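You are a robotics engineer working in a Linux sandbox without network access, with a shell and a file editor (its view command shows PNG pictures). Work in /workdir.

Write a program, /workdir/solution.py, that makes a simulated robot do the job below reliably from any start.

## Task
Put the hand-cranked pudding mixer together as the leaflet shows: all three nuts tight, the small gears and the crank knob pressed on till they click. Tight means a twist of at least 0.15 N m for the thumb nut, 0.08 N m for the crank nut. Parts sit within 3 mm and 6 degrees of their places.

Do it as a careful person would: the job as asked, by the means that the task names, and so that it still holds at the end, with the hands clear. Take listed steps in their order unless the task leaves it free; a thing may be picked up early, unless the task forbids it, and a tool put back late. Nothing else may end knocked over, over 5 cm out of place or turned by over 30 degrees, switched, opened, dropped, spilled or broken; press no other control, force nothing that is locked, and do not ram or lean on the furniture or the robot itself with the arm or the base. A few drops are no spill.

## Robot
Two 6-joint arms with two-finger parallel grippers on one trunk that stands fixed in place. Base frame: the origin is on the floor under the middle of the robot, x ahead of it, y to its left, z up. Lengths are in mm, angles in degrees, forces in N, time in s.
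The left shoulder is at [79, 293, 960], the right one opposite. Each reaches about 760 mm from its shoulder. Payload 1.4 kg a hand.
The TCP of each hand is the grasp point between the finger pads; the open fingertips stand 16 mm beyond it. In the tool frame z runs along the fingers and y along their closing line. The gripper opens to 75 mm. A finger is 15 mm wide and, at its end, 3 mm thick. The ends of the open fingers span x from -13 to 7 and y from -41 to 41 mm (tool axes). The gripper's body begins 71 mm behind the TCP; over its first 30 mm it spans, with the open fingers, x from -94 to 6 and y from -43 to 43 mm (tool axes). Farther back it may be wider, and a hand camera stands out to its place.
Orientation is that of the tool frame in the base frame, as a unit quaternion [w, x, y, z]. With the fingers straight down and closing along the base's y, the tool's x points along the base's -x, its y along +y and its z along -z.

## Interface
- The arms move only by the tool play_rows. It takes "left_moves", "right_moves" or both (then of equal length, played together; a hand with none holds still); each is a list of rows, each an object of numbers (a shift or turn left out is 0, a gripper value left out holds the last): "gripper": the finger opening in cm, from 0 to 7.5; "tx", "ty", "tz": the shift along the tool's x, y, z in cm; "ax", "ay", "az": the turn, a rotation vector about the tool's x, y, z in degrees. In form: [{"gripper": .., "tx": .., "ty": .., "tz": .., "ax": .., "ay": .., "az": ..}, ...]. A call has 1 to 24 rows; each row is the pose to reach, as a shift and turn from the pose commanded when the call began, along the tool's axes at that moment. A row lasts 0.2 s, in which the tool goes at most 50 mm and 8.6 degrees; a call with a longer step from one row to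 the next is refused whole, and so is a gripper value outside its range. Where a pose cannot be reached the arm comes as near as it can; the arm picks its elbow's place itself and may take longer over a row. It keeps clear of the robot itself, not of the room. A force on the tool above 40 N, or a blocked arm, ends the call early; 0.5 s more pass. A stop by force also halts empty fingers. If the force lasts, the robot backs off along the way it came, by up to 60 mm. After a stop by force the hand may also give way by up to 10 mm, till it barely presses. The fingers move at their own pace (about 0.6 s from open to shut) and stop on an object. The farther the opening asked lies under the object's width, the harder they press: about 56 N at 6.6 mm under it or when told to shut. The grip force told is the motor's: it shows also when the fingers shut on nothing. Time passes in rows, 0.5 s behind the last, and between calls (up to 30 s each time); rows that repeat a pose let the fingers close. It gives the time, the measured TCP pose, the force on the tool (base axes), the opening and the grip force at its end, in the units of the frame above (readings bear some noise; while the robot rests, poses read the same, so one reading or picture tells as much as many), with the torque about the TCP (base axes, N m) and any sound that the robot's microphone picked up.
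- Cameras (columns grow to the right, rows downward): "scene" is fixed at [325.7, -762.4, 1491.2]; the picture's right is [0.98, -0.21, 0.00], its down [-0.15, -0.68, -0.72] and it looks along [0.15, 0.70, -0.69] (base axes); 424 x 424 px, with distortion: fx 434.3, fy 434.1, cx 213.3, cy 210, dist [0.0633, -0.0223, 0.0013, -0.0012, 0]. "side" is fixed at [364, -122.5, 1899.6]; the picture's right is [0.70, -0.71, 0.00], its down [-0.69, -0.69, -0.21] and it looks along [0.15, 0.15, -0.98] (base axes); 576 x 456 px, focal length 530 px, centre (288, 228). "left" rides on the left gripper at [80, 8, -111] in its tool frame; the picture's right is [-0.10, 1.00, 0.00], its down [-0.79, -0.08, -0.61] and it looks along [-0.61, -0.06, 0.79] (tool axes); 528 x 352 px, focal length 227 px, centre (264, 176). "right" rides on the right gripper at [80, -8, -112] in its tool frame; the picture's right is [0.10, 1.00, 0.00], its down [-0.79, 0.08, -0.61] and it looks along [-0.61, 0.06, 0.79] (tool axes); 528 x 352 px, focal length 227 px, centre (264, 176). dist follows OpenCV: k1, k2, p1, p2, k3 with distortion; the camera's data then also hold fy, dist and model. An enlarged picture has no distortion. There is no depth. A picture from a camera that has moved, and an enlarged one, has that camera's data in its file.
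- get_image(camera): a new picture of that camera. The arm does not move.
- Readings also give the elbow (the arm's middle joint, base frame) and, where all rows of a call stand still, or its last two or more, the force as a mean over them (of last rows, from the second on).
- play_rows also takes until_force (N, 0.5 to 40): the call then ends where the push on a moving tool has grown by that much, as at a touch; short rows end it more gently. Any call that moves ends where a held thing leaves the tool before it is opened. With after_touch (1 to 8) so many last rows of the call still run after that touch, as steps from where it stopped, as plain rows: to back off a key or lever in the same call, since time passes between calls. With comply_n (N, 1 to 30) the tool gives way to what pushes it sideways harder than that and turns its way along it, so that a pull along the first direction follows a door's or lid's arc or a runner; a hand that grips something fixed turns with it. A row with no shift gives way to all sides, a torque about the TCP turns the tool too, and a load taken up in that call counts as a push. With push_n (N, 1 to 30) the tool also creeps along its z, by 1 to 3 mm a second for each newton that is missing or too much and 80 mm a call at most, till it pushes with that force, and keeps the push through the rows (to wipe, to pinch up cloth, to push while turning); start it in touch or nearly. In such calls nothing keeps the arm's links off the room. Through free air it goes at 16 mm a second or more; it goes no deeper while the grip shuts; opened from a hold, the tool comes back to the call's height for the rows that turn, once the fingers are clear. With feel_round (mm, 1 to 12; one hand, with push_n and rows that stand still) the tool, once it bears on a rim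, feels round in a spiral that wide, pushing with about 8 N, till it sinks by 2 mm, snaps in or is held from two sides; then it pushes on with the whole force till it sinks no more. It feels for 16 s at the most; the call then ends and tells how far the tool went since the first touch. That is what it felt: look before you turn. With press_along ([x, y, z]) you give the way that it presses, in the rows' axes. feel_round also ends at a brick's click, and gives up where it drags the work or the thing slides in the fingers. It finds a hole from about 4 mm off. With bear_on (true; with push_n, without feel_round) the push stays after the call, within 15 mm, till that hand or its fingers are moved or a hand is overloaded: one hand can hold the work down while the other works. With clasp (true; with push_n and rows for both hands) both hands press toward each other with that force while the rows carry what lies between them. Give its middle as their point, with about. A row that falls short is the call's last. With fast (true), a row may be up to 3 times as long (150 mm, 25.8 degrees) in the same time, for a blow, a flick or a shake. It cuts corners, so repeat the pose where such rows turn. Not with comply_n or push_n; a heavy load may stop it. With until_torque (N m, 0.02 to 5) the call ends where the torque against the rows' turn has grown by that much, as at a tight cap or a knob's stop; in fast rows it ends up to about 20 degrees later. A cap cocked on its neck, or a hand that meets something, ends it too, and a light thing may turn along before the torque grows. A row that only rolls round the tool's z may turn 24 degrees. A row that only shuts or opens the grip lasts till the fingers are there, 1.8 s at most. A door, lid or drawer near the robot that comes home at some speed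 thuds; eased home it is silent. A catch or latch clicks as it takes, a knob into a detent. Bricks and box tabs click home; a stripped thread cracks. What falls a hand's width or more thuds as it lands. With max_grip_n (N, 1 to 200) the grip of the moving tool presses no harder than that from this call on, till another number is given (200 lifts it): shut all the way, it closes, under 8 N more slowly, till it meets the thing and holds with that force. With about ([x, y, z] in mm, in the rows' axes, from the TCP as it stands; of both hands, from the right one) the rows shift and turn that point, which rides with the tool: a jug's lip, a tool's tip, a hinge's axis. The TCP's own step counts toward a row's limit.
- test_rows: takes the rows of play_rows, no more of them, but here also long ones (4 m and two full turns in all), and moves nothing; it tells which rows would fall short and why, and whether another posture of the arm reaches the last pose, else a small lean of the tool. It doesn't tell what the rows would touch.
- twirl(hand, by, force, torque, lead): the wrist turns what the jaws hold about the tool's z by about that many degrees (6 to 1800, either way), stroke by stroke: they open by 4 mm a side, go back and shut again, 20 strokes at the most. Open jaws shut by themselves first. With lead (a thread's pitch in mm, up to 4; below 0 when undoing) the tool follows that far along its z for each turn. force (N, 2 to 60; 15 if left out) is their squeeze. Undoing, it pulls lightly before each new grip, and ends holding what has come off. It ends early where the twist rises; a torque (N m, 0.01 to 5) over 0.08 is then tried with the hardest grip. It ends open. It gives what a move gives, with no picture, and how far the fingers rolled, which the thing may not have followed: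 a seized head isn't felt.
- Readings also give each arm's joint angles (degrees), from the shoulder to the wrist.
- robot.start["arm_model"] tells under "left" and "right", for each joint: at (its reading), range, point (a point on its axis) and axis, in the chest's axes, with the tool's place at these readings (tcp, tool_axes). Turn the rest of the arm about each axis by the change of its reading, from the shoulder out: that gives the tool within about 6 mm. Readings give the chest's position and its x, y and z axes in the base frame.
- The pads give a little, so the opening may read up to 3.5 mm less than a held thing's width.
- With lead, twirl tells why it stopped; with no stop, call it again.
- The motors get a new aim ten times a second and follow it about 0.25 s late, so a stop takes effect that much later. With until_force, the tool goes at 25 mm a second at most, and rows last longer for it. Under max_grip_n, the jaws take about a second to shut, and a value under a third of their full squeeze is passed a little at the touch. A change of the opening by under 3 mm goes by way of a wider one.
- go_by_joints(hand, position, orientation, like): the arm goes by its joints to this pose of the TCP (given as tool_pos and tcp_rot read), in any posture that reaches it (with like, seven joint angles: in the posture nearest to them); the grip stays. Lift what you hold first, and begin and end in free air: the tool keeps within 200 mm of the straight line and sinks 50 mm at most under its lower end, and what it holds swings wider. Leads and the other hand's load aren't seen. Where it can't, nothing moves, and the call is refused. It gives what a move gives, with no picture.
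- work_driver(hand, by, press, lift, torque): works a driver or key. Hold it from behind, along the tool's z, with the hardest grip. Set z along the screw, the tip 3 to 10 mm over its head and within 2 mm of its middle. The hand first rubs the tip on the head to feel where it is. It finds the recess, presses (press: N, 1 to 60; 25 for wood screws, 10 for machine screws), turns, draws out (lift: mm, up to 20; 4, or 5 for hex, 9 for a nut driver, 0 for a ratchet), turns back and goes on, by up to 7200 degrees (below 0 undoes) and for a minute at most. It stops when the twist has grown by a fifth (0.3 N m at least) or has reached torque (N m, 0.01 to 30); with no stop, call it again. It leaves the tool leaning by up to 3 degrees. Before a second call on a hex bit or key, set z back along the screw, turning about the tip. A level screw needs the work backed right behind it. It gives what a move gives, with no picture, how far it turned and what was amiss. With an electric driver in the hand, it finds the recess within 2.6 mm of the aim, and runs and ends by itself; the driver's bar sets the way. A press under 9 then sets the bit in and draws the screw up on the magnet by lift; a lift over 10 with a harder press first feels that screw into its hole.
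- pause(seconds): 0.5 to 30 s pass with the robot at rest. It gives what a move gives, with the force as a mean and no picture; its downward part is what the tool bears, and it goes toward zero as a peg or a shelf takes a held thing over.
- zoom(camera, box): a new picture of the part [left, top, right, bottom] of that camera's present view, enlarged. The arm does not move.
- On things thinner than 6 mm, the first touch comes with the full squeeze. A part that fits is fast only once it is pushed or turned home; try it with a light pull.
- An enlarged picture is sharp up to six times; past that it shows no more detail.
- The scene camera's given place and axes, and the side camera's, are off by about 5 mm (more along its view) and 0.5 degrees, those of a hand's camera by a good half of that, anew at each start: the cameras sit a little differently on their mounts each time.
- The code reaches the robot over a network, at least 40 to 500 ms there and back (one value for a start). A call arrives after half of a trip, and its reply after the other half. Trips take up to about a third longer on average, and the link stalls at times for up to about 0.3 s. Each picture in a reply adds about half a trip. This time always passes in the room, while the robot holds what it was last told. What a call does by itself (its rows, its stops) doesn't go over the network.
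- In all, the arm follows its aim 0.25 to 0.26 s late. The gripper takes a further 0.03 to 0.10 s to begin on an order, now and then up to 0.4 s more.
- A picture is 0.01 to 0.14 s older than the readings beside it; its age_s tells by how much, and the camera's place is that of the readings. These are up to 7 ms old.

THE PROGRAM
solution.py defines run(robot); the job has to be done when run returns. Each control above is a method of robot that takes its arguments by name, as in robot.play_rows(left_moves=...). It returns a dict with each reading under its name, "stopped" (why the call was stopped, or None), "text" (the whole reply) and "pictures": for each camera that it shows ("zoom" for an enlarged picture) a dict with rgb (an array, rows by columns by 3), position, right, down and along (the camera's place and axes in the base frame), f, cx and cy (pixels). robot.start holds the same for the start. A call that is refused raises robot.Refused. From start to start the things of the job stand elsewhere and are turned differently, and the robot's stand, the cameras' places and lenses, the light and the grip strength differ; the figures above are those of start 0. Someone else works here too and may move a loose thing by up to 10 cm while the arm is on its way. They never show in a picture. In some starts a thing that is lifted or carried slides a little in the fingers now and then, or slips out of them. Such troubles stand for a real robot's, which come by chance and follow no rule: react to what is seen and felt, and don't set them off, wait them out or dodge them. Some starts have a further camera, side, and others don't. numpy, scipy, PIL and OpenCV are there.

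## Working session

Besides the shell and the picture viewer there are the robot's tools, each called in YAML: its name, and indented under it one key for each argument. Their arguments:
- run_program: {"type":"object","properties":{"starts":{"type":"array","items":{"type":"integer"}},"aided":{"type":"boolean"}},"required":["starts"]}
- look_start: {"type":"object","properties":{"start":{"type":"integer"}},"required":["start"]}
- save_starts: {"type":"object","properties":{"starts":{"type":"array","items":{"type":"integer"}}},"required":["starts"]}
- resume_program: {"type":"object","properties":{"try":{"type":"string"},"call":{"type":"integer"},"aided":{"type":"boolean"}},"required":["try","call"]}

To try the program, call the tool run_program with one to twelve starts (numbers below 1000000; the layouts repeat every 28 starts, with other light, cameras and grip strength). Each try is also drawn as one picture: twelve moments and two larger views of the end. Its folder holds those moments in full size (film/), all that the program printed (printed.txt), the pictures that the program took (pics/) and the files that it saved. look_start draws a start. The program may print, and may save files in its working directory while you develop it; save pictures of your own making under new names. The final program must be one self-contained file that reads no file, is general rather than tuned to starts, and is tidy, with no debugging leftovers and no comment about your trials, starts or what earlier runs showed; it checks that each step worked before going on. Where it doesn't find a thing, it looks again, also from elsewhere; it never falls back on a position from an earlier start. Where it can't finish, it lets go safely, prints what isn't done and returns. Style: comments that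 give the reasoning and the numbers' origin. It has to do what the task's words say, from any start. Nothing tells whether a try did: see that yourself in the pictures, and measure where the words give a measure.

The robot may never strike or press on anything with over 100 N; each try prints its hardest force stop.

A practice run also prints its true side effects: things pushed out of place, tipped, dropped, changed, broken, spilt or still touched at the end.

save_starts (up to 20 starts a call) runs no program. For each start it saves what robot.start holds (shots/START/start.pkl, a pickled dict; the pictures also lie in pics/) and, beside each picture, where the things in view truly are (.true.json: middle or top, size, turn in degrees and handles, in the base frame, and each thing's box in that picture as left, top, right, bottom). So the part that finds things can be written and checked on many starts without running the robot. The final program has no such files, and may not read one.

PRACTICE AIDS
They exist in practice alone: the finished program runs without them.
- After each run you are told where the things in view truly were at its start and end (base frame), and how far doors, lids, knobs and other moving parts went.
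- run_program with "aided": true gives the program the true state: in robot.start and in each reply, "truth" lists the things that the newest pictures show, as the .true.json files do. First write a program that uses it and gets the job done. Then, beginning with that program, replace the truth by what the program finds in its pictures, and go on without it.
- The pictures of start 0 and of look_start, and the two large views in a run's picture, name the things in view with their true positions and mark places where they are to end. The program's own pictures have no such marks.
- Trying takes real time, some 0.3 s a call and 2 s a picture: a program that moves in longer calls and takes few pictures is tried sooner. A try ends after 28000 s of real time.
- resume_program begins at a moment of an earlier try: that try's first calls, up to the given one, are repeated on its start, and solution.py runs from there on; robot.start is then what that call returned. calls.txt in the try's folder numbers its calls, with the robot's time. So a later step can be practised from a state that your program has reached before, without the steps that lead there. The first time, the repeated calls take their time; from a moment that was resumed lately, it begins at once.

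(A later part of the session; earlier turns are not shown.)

```bash
cd /workdir; cat src/70_sight.py
```

```text
# ======================================================================================
# Finding the things
# ======================================================================================

class Lookout:
    """Knows where the things are, by looking at them."""

    def __init__(self, robot):
        self.robot = robot
        self.arms = [Arm(robot, "left"), Arm(robot, "right")]
        self.things, self.bowl = [], None
        self.mounted = []       # the parts that are on the bowl, and go where it goes
        self.middle = None      # where the bowl first stood
        self.furthest = 700.0   # the leaflet stands behind this x
        self.last_seen = None   # where the part that went missing was
        self.busy = None        # the arm that is not parked

    def relief(self, but=(), level=TABLE):
        return Relief([thing for thing in self.things if thing not in but], level)

    def unknown_level(self):
        """What has not been found may stand anywhere, and on a tray: this is how high it reaches."""
        return TABLE + max([kind.height + 8 for kind in self.missing() if kind.handles], default=0)

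    def loose(self):
        return [thing for thing in self.things if thing.kind.handles and thing not in self.mounted]

    def go(self, arm, T, opening=None):
        for other in self.arms:
            if other is not arm:
                self.park(other)
        self.busy = arm
        # Loose things may have been moved unseen, so on a long way an empty hand clears them all.
        tallest = max([thing.kind.height + 10 for thing in self.loose()], default=0)
        far = norm((T - arm.T)[:2, 3]) > 50
        least = max(TABLE + tallest * (far and not arm.held), self.unknown_level() + 12)
        arm.follow(way_to(arm, T, self.relief([arm.held]), least, opening), opening)

    def park(self, arm):
        """Out to the side and high up, clear of the other arm and of the cameras' view."""
        T = pose(arm.linkage.base + [150, 190 * arm.side, 30], facing(50 * arm.side))
        if norm(arm.T[:3, 3] - T[:3, 3]) > 60:
            arm.follow(way_to(arm, T, self.relief([arm.held]), self.unknown_level() + 12))

    def bowl_guesses(self, views):
        """Likely places of the bowl: green patches with its round outline."""
        poses = poses_at(np.arange(250, 850, 6), np.arange(-600, 600, 6), [TABLE], [0])
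        scores = np.zeros(len(poses))
        for view in views:
            points, tangents, weights = view.outline(self.bowl.shape, upright([550, 0, TABLE]))
            wall = np.abs(np.hypot(points[:, 0], points[:, 1]) - 84) < 12
            red, green, blue = view.blurred(1.5).transpose(2, 0, 1) + 10
            mint = ((green > 1.08 * red) & (green > blue)).astype(np.float32)
            mint = cv2.GaussianBlur(mint, (0, 0), 40 * view.scale([550, 0, TABLE]))
            share = sample(mint, view.pixels(poses[:, :3, 3] + 55 * UP))
            outline = view.agreement((points[wall], tangents[wall], weights[wall]), poses, 4, 80)
            scores = np.maximum(scores, (outline + 0.5 * share) * view.shows(poses[:, :3, 3] + 55 * UP))
        return [T for T, _ in peaks(poses, scores, 3, 80)]

    def sight_bowl(self, view, yaw_known):
        """Fit the bowl in a view whose direction may be 9 degrees off."""
        shape, fits = self.bowl.shape, []
        yaws = [0] if yaw_known else range(0, 180, 10)
        swings = np.array([view.T @ pose(R=rot([x, y, 0])) @ inv(view.T)
                           for x in np.arange(-9, 9.1, 0.6) for y in np.arange(-9, 9.1, 0.6)])
        for yaw in yaws:
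            T = self.bowl.T @ upright([0, 0, 0], yaw)
            scores = view.agreement(view.outline(shape, T), swings @ T, 2.5)
            fits += [(score, T) for T, score in peaks(swings @ T, scores, 2, 4)]
        fits = [fit([view], shape, T, [20, 20, 20, 4, 4, 6], reach=reach)
                for _, T in sorted(fits, key=lambda pair: -pair[0])[:4] for reach in (4, 9)]
        best = max(fits, key=lambda found: found.score)
        # The rim's two edges are 3.7 mm apart, and a fit can take one for the other.
        tries = [fit([view], shape, shifted(best.T, 3 * way * axis), [20, 20, 20, 4, 4, 6], reach=2)
                 for axis in view.T[:3, :3].T for way in (-1, 1)]
        return max(tries + [best], key=lambda found: found.score)

    def learn_arms(self):
        """Find the bowl, and learn the arms' errors by seeing it from postures that differ a lot."""
        for arm in self.arms:
            self.park(arm)
        fixed = [View(self.robot.get_image(camera=name)["pictures"][name])
                 for name in ("scene", "side") if name in self.robot.start["pictures"]]
        self.bowl = Thing(BOWL, upright([550, 0, TABLE]))
        guesses, sightings = self.bowl_guesses(fixed), []
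        self.bowl.T = guesses.pop(0)
        for arm in sorted(self.arms, key=lambda arm: norm(arm.linkage.base - self.bowl.T[:3, 3])):
            used, pictures, seen = [], [], 0
            while seen < 6:
                if len(used) > 14:
                    raise Trouble(f"the {arm.name} hand's camera does not find the bowl")
                middle = self.bowl.T[:3, 3] + 50 * UP
                options = viewpoints(arm, middle, (300, 380), self.relief(level=self.unknown_level()), middle[0] + 100)
                if used:
                    T, q, _, _ = max(options, key=lambda o: min(norm((o[1] - q) * [2, 1, 1, 1, 1, 0.5]) for q in used))
                else:
                    T, q, _, _ = min(options, key=lambda o: abs(o[2]) + abs(o[3] - 15))
                used.append(q)
                self.go(arm, T, 75)
                view = arm.picture()
                pictures.append(view)
                found = self.sight_bowl(view, bool(sightings))
                if found.score > 0.45:
                    close = arm.close_up(apply(found.T, self.bowl.shape.corners), 6)
                    arm.compare_mount()
                    found = fit([close], self.bowl.shape, close.T @ inv(view.T) @ found.T, [10, 10, 10, 3, 3, 3])
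                    view = close
                debug("cal", arm.name, q.round(), round(found.score, 2), found.T[:3, 3].round(1))
                if found.score < 0.55:
                    if not sightings and guesses:
                        self.bowl.T, used = guesses.pop(0), []
                    continue
                if not sightings:
                    self.bowl.T = upright([*found.T[:2, 3], TABLE], yaw_of(found.T))
                turn = np.kron(np.eye(2), view.T[:3, :3])
                # Neighbouring edge samples err alike, so a fit is less sure than its sum says.
                covariance = 9 * np.linalg.inv(turn.T @ found.info @ turn + 0.01 * np.eye(6))
                q = arm.linkage.joints(view.told @ inv(arm.told_mount), nearest=True)
                sightings.append((arm, q, inv(view.T) @ found.T, covariance))
                seen += 1
                if seen in (1, 6):
                    score = arm.find_mount(pictures)
                    debug("mount", round(score, 2), gap(arm.mount, arm.told_mount).round(2))
                self.bowl.T, misfits = calibrate(self.arms, sightings, self.bowl.T)
            debug(arm.errors.round(2), np.round(misfits, 1), self.bowl.T[:3, 3].round(1))
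        self.things.append(self.bowl)
        self.middle = self.bowl.T[:3, 3]
        self.furthest = self.middle[0] + 100

    # ---- the table ----

    def missing(self):
        return [kind for kind in (BOWL, TRAY, TUBE) + PARTS
                if sum(thing.kind is kind for thing in self.things) < kind.count]

    def lose(self, thing):
        """The thing is not where it was thought to be."""
        self.things = [other for other in self.things if other is not thing]
        self.mounted = [other for other in self.mounted if other is not thing]
        self.last_seen = apply(thing.T, thing.kind.middle)

    def look_from_above(self, point, turn=0.0, distances=(300, 360, 430), arm=None):
        """Bring a hand's camera over a point, turned about so from the arm. Returns the arm, if it can."""
        arm = arm or reach_of(self.arms, point)[0]
        options = viewpoints(arm, point, distances, self.relief([arm.held], self.unknown_level()), self.furthest)
        if not options:
            return None
        self.go(arm, min(options, key=lambda option: abs(option[2] - turn) + 3 * abs(option[3])
                         + norm((option[0] @ arm.mount)[:3, 3] - point))[0])
        return arm

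    def confirm(self, views, kind, T):
        """Fit a guessed thing in each of the views that show it. Its score is halfway between their
        mean and their best, since something that is not yet known may hide it in some."""
        outline = apply(T, kind.rim + kind.height / 2 * UP)
        middle, small = outline.mean(0), kind.extent < 60
        views = [view for view in views if unit(view.eye - middle)[2] > 0.45
                 and view.shows(outline, self.blockers(view, middle)).mean() > (0.6 if small else 0.3)]
        fits = [self.search(view, Thing(kind, T), max(7.0, kind.extent / 10), 45 if kind.period <= 90 else 12)
                for view in views]
        best, scores = max(fits + [Fit(T)], key=lambda found: found.score), [found.score for found in fits]
        if not small:       # one view may show no more of it than a straight edge
            best = fit(views, kind.shape, best.T, [8, 8, 1, 0.3, 0.3, 3], reach=4)
        return Fit(upright([*best.T[:2, 3], T[2, 3]], yaw_of(best.T)), (max(scores + [0]) + sum(scores) / (len(scores) + 0.2)) / 2)

    def recognise(self, views, area, sure):
        """Add the missing things that the views show. The large ones go first: they give the
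        height at which the small ones stand, and their edges are then no longer taken for others."""
        for kinds in ((TRAY,), (LID, COVER, BRIDGE), PARTS + (TUBE,)):
            floors = Relief([thing for thing in self.things if thing.kind is TRAY])
            known = [(thing.shape, thing.T) for thing in self.things]
            # A tray is nearly square, so each guess of one is also tried the other way round.
            found = [(self.confirm(views, kind, T), kind) for kind in self.missing() if kind in kinds
                     for T in spun(guesses(views, kind, area, floors, known, 24), (0, 90)[:1 + (kind is TRAY)])]
            for best, kind in sorted(found, key=lambda pair: -pair[0].score):
                thing = Thing(kind, best.T)
                if best.score > 0.35 and not any(overlap(thing, other) for other in self.things):
                    debug("  seen", kind.name, round(best.score, 2), best.T[:3, 3].round(), round(yaw_of(best.T)), "" if kind in self.missing() else "SPARE")
                if best.score > sure and kind in self.missing() and not any(overlap(thing, other) for other in self.things):
                    self.things.append(thing)

    def find_missing(self):
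        """Look round where a part was last seen, then all over the table, then again from other sides."""
        # The table reaches about 600 mm to either side of where the bowl first stood, and 330 mm to the front.
        table = [self.middle + [x, y, 0] for k, y in enumerate((320, 120, -60, -240, -440))
                 for x in (-210, -100, 10, 120)[::1 if k % 2 else -1]]
        area = self.middle[[0, 0, 1, 1]] + [-330, 260, -620, 560]
        rounds = [([point + [0, aside, 0] for point in table], turn, area, sure)
                  for aside, turn, sure in ((0, 0, 0.5), (90, 50, 0.47), (-70, -50, 0.42))]
        if self.last_seen is not None:
            x, y, _ = self.last_seen
            near = [np.array([x + 75 * k, y, TABLE]) for k in (-1, 0, 1)]
            rounds[:0] = [(near, turn, [x - 170, x + 170, y - 170, y + 170], 0.55) for turn in (0, 50)]
        views = []
        for points, turn, area, sure in rounds:
            if not any(kind.handles for kind in self.missing()):
                return
            for point in points:
                arm = self.look_from_above(point, turn)
                views += arm.overview() if arm else []
            self.recognise(views, area, sure)
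        lost = [kind.name for kind in self.missing() if kind.handles]
        if lost:
            raise Trouble("not to be found: " + ", ".join(lost))

    # ---- close looks ----

    def blockers(self, view, point, but=()):
        """The (shape, pose) of the things that may stand between the camera and a point."""
        found, sight = [], (point - view.eye)[:2]
        for thing in self.things:
            if thing not in but and not any(thing is arm.held for arm in self.arms):
                offset = (thing.T[:3, 3] - view.eye)[:2]
                nearest = sight * np.clip(offset @ sight / (sight @ sight), 0, 1)
                if norm(offset - nearest) < np.abs(thing.shape.corners[:, :2]).max() + 70:
                    found.append((thing.shape, thing.T))
        return found

    def search(self, view, thing, radius, swing=12.0):
        """The best fit of a standing thing within `radius` mm and `swing` degrees of its pose."""
        x, y, z = thing.T[:3, 3]
        blockers = self.blockers(view, thing.T[:3, 3], [thing])
        extent = np.abs(thing.shape.corners[:, :2]).max()
        swing, step = min(swing, thing.kind.period / 2), max(1.0, radius / 12)
        steps = np.arange(-radius, radius + 0.1, step)
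        yaws = np.linspace(-swing, swing, 2 * math.ceil(math.radians(swing) * extent / step / 1.5) + 1)
        poses = poses_at(x + steps, y + steps, [z], yaw_of(thing.T) + yaws)
        level = upright([x, y, z], yaw_of(thing.T))
        scores = view.agreement(view.outline(thing.shape, level, blockers), poses, 0.7 * step)
        spread = [4, 4, 1.2, 0.4, 0.4, 6 if thing.kind.period else 0.01]
        fits = [fit([view], thing.shape, T, spread, blockers, reach=1.5 * step) for T, _ in peaks(poses, scores, 2, 3)]
        return max(fits + [Fit(thing.T)], key=lambda found: found.score)

    def look_at(self, arm, thing, radius=7.0):
        """A close look at a standing thing from where the hand is."""
        view = arm.close_up(apply(thing.T, thing.shape.corners), radius + 2)
        found = self.search(view, thing, radius)
        debug("look", thing.kind.name, round(found.score, 2), gap(found.T, thing.T))
        if found.score > 0.45:
            thing.T = found.T
        return found.score > 0.45

    def mixer(self):
        """The bowl with what is on it, as one shape. The beaters are loose, and are left out."""
        back = inv(self.bowl.T)
        return Group([(thing.shape, back @ thing.T) for thing in [self.bowl] + self.mounted if thing.kind is not BEATER])

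    def shift_mixer(self, T):
        for thing in self.mounted:
            thing.T = T @ inv(self.bowl.T) @ thing.T
        self.bowl.T = T

    def sight_mixer(self, views, reach=4.0):
        T, members = self.bowl.T, [self.bowl] + self.mounted
        blockers = self.blockers(views[0], T[:3, 3], members)
        # The bare bowl shows its turn by the ears alone; while they are hidden, the last value stands.
        ears = apply(T, [[x, y, 89] for x in (-124, 124) for y in (-17, 17)])
        shows_turn = views[0].shows(ears, blockers).any() or any(thing.kind is BRIDGE for thing in members)
        found = fit(views, self.mixer(), T, [5, 5, 2, 0.5, 0.5, 3 if shows_turn else 0.01], blockers, reach,
                    anchor=upright([*T[:2, 3], TABLE], yaw_of(T)))
        debug("mixer", round(found.score, 2), gap(found.T, self.bowl.T), found.T[2, 3].round(1), shows_turn)
        good = found.score > 0.38 and abs(found.T[2, 3] - TABLE) < 8 and lean_of(found.T) < 3
        if good:
            self.shift_mixer(found.T)
        return good

    def find_mixer(self):
        """Look at the mixer from above, and search for it if it has moved. Returns the arm that looks."""
        for turn, distance in ((0, 230), (0, 330), (50, 380), (-50, 380)):
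            arm = self.look_from_above(self.bowl.T[:3, 3] + 80 * UP, turn, (distance, distance + 60),
                                       self.busy if self.busy.held else None)
            if arm:
                view, before = arm.picture(), self.bowl.T
                if self.sight_mixer([view], 6):
                    return arm
                # The ears look the same either way round; the nearer way keeps the seats' names.
                self.shift_mixer(self.search(view, self.bowl, 120, 90).T)
                self.shift_mixer(self.search(view, self.bowl, 12, 15).T)
                if self.sight_mixer([view], 6):
                    return arm
                self.shift_mixer(before)
        raise Trouble("the bowl is not to be found")

    def sight_held(self, arm, view):
        """Measure how the part lies in the fingers. It can only slide and turn in the plane between them."""
        tool, shape = view.T @ inv(arm.mount), arm.held.shape
        blockers = [(other, inv(tool) @ T) for other, T in self.blockers(view, tool[:3, 3])]
        blockers.append((finger_shape(arm.opening + 1.6, edges=False), np.eye(4)))
        view, spread = view.moved(arm.mount), [1, 1, 1, 2, 2, 2]
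        best = fit([view], shape, arm.hold, spread, blockers)
        pads, poses = pose([0, 0, 10]), []
        for turn in np.arange(-32, 33, 4):
            turned = pads @ pose(R=rot([0, turn, 0])) @ inv(pads) @ arm.hold
            poses.append(poses_at(np.arange(-12, 13, 2), [0], np.arange(-10, 21, 2), [0]) @ turned)
        poses = np.concatenate(poses)
        scores = view.agreement(view.outline(shape, arm.hold, blockers), poses, 1.2)
        for T, _ in peaks(poses, scores, 3, 3):
            slid = fit([view], shape, T, [3, 1, 3, 2, 4, 4], blockers, 3)
            slid = fit([view], shape, slid.T, spread, blockers)
            # A fit can gain by hiding the edges that speak against it, so it must also show as many.
            if slid.score > max(best.score + 0.08, 0.45) and slid.score * slid.seen > best.score * best.seen:
                best = slid
        debug("held", round(best.score, 2), gap(best.T, arm.hold), arm.opening)
        if best.score > 0.4:
            arm.hold = best.T
        return best.score > 0.25
```

```bash
cd /workdir; cat /tmp/sub.py; cat src/90_run.py; sed -n 75,169p src/65_plan.py; cat src/10_math.py; cat dev/build.py
```

```text
def sub(p,*pairs):
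    p='/workdir/'+p
    s=open(p).read()
    for a,b in pairs:
        assert s.count(a)==1,(p,a,s.count(a))
        s=s.replace(a,b)
    open(p,'w').write(s)
def cut(p,a,b,new):
    p='/workdir/'+p
    s=open(p).read(); assert s.count(a)==1,(p,a,s.count(a)); i=s.index(a); j=s.index(b,i+1) if b else len(s)
    open(p,'w').write(s[:i]+new+s[j:])
def run(robot):
    robot = Tap(robot)
    fitter, left = Fitter(robot), list(STEPS)
    try:
        fitter.learn_arms()
        fitter.persist(lambda: surveyed(fitter))
        while left:
            fitter.persist(lambda: fitter.do(left[0]))
            left.pop(0)
    except Trouble as trouble:
        print(f"Giving up: {trouble}. Not fitted: " + ", ".join(step.kind.name for step in left) + ".")
    for job in [fitter.free_hand] * bool(left) + [functools.partial(fitter.park, arm) for arm in fitter.arms]:
        try:
            job()
        except Trouble as trouble:
            print(f"A hand is not quite clear: {trouble}.")
    if not left:
        print("The mixer is put together.")
    debug("THE END", [step.kind.name for step in left]); final_truth(fitter)


    rim, handle = grip.kind.rim, np.array(grip.kind.handles[grip.handle][0])
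    points = apply(T @ grip.hold, np.r_[rim, (rim + handle * [1, 1, 0]) / 2] + (handle[2] + 3) * UP)
    sights = points + (apply(T, arm.mount[:3, 3]) - points) * np.linspace(0.1, 0.9, 33)[:, None, None]
    return float((sights[..., 2] < relief.under(sights)).any(0).mean())


class Move:
    """An arm takes a part in a grip and brings it to the pose `goal`."""

    def __init__(self, cost, arm, grip, goal=None):
        self.cost, self.arm, self.grip, self.goal = cost, arm, grip, goal


def takings(arms, kind, T, relief, makeshift=False):
    """The ways to take a part that stands at T, best first; the relief is that of all else."""
    found = []
    for arm in arms:
        for grip in grips_of(kind, makeshift):
            tool = T @ inv(grip.hold)
            cost = strain(arm, tool, grip.gape, relief)
            if cost is not None:
                hover = hover_over(arm, tool, grip.rise)
                if hover is not None and strain(arm, hover, grip.gape, relief) is not None:
                    cost += 5 * is_trapped(arm, tool, grip, relief) + 6 * hidden_share(arm, tool, grip, relief)
                    found.append(Move(cost + grip.cost, arm, grip))
    return sorted(found, key=lambda move: move.cost)


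def bringing(takes, goals, rise, relief):
    """The best of those ways that also brings the part down on one of the goals from `rise` mm above."""
    best, tried = None, set()
    for take in takes:
        if best and best.cost <= take.cost:
            break
        if take.grip.kind.spins is ANY:       # then all headings of the hand come to the same
            if (take.arm, take.grip.tilt) in tried:
                continue
            tried.add((take.arm, take.grip.tilt))
        for goal in goals:
            tool = goal @ inv(take.grip.hold)
            cost = strain(take.arm, tool, take.grip.gape, relief)
            if cost is not None and take.arm.joints_for(shifted(tool, rise * UP)) is not None:
                cost += take.cost + 8 * hidden_share(take.arm, tool, take.grip, relief)
                if not best or cost < best.cost:
                    best = Move(cost, take.arm, take.grip, goal)
    return best


def spun(seats, spins):
    return [seat @ upright([0, 0, 0], spin) for seat in seats for spin in spins]


def reach_of(arms, point):
    """The arm that is nearest to a point, and its distance as seen from above."""
    return min(((norm((point - arm.linkage.base)[:2]), arm) for arm in arms), key=lambda pair: pair[0])[::-1]


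def rim_grips():
    """Poses of the tool, in the bowl's frame, with a finger on either side of its wall.

    The wall leans out by 12 degrees, and its middle is at radius 90 where the fingertips come."""
    return [upright([0, 0, 0], round_by) @ pose([90, 0, 73], rot([0, 11.9, 0]) @ facing(flip, tilt)) @ pose([-1, 0, -15])
            for round_by in range(0, 360, 15) if 40 < round_by % 180 < 140 for flip in (90, -90) for tilt in (0, 15)]


def slide_poses(A, B):
    step = gap(B, A)
    count = math.ceil(max(norm(step[:3]) / 15, abs(step[5]) / 7, 1))
    return [nudged(A, step * k / count) for k in range(count + 1)]


def footprint(T):
    """Outline of the room that the mixer needs at pose T, for a hand to get at what stands next to it."""
    points = np.concatenate([ring(118)] + [ring(48, at=(way * STUD, 0)) for way in (-1, 1)])
    return apply(T, at_height(points, 0))[:, :2]


def swept_by(poses, things):
    """Those of the things that the bowl would touch, or come to stand too near to, on its slide.
    Low things only meet its foot, and not if it moves away from them."""
    middles = np.array([T[:2, 3] for T in poses])
    ears = np.array([apply(T, [way * STUD, 0, 0])[:2] for T in poses for way in (-1, 1)])
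    found = []
    for thing in things:
        points = apply(thing.T, thing.kind.rim)[:, None, :2]
        from_middle, from_ears = (np.linalg.norm(points - these, axis=2).min(0) for these in (middles, ears))
        near = from_middle[1:].min() < min(97 if thing.kind.handles else 88, from_middle[0])
        if thing.kind.handles:
            near |= from_middle[-1] < 112 or from_ears[-2:].min() < 42
            near |= thing.kind.height > 60 and (from_middle.min() < 108 or from_ears.min() < 38)
        if near:
            found.append(thing)
    return found


import copy
import functools
import math
import re

import cv2
import numpy as np
from scipy.ndimage import maximum_filter
from scipy.spatial import ConvexHull
from scipy.spatial.transform import Rotation

# ======================================================================================
# Poses: 4 x 4 matrices, mm and degrees
# ======================================================================================

UP = np.array([0.0, 0.0, 1.0])


def rot(vector):
    """Rotation matrix of a rotation vector in degrees."""
    return cv2.Rodrigues(np.radians(np.asarray(vector, float)))[0]


def rot_vector(R):
    return np.degrees(Rotation.from_matrix(R[:3, :3]).as_rotvec())


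def pose(place=(0, 0, 0), R=None):
    T = np.eye(4)
    T[:3, 3] = place
    if R is not None:
        T[:3, :3] = R
    return T


def upright(place, yaw=0.0):
    return pose(place, rot([0, 0, yaw]))


def inv(T):
    return pose(-T[:3, :3].T @ T[:3, 3], T[:3, :3].T)


def apply(T, points):
    return np.asarray(points, float) @ T[:3, :3].T + T[:3, 3]


def shifted(T, shift):
    return pose(T[:3, 3] + shift, T[:3, :3])


def nudged(T, step):
    """T shifted by step[:3] and turned about its own origin by step[3:] (outer axes)."""
    return pose(T[:3, 3] + step[:3], rot(step[3:]) @ T[:3, :3])


def gap(A, B):
    """The step for which nudged(B, step) is A."""
    return np.r_[A[:3, 3] - B[:3, 3], rot_vector(A[:3, :3] @ B[:3, :3].T)]


def yaw_of(T):
    return math.degrees(math.atan2(T[1, 0], T[0, 0]))


def lean_of(T):
    return math.degrees(math.acos(np.clip(T[2, 2], -1, 1)))


def wrap(angle, period=360.0):
    return (angle + period / 2) % period - period / 2


def heading(angle):
    return np.array([math.cos(math.radians(angle)), math.sin(math.radians(angle)), 0.0])


def norm(vector):
    return float(np.linalg.norm(vector))


def unit(vectors):
    return vectors / (np.linalg.norm(vectors, axis=-1, keepdims=True) + 1e-12)


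#!/usr/bin/env python3
"""build.py [exp.py [state.pkl]]  (dev build)"""
import sys,glob,pickle,base64,zlib,math
src=''.join(open(f).read() for f in sorted(glob.glob('/workdir/src/*.py')))
src+=''.join(open('/workdir/dev/'+f).read() for f in('tap.py','truth.py','state.py'))
if len(sys.argv)>2:
    raw=open(sys.argv[2],'rb').read(); blob=base64.b64encode(zlib.compress(raw)).decode(); print('call',pickle.loads(raw)['calls'])
    src+=f'BLOB={blob!r}\n'
if len(sys.argv)>1: src+=open(sys.argv[1]).read()
compile(src,'solution','exec'); open('/workdir/solution.py','w').write(src)
```

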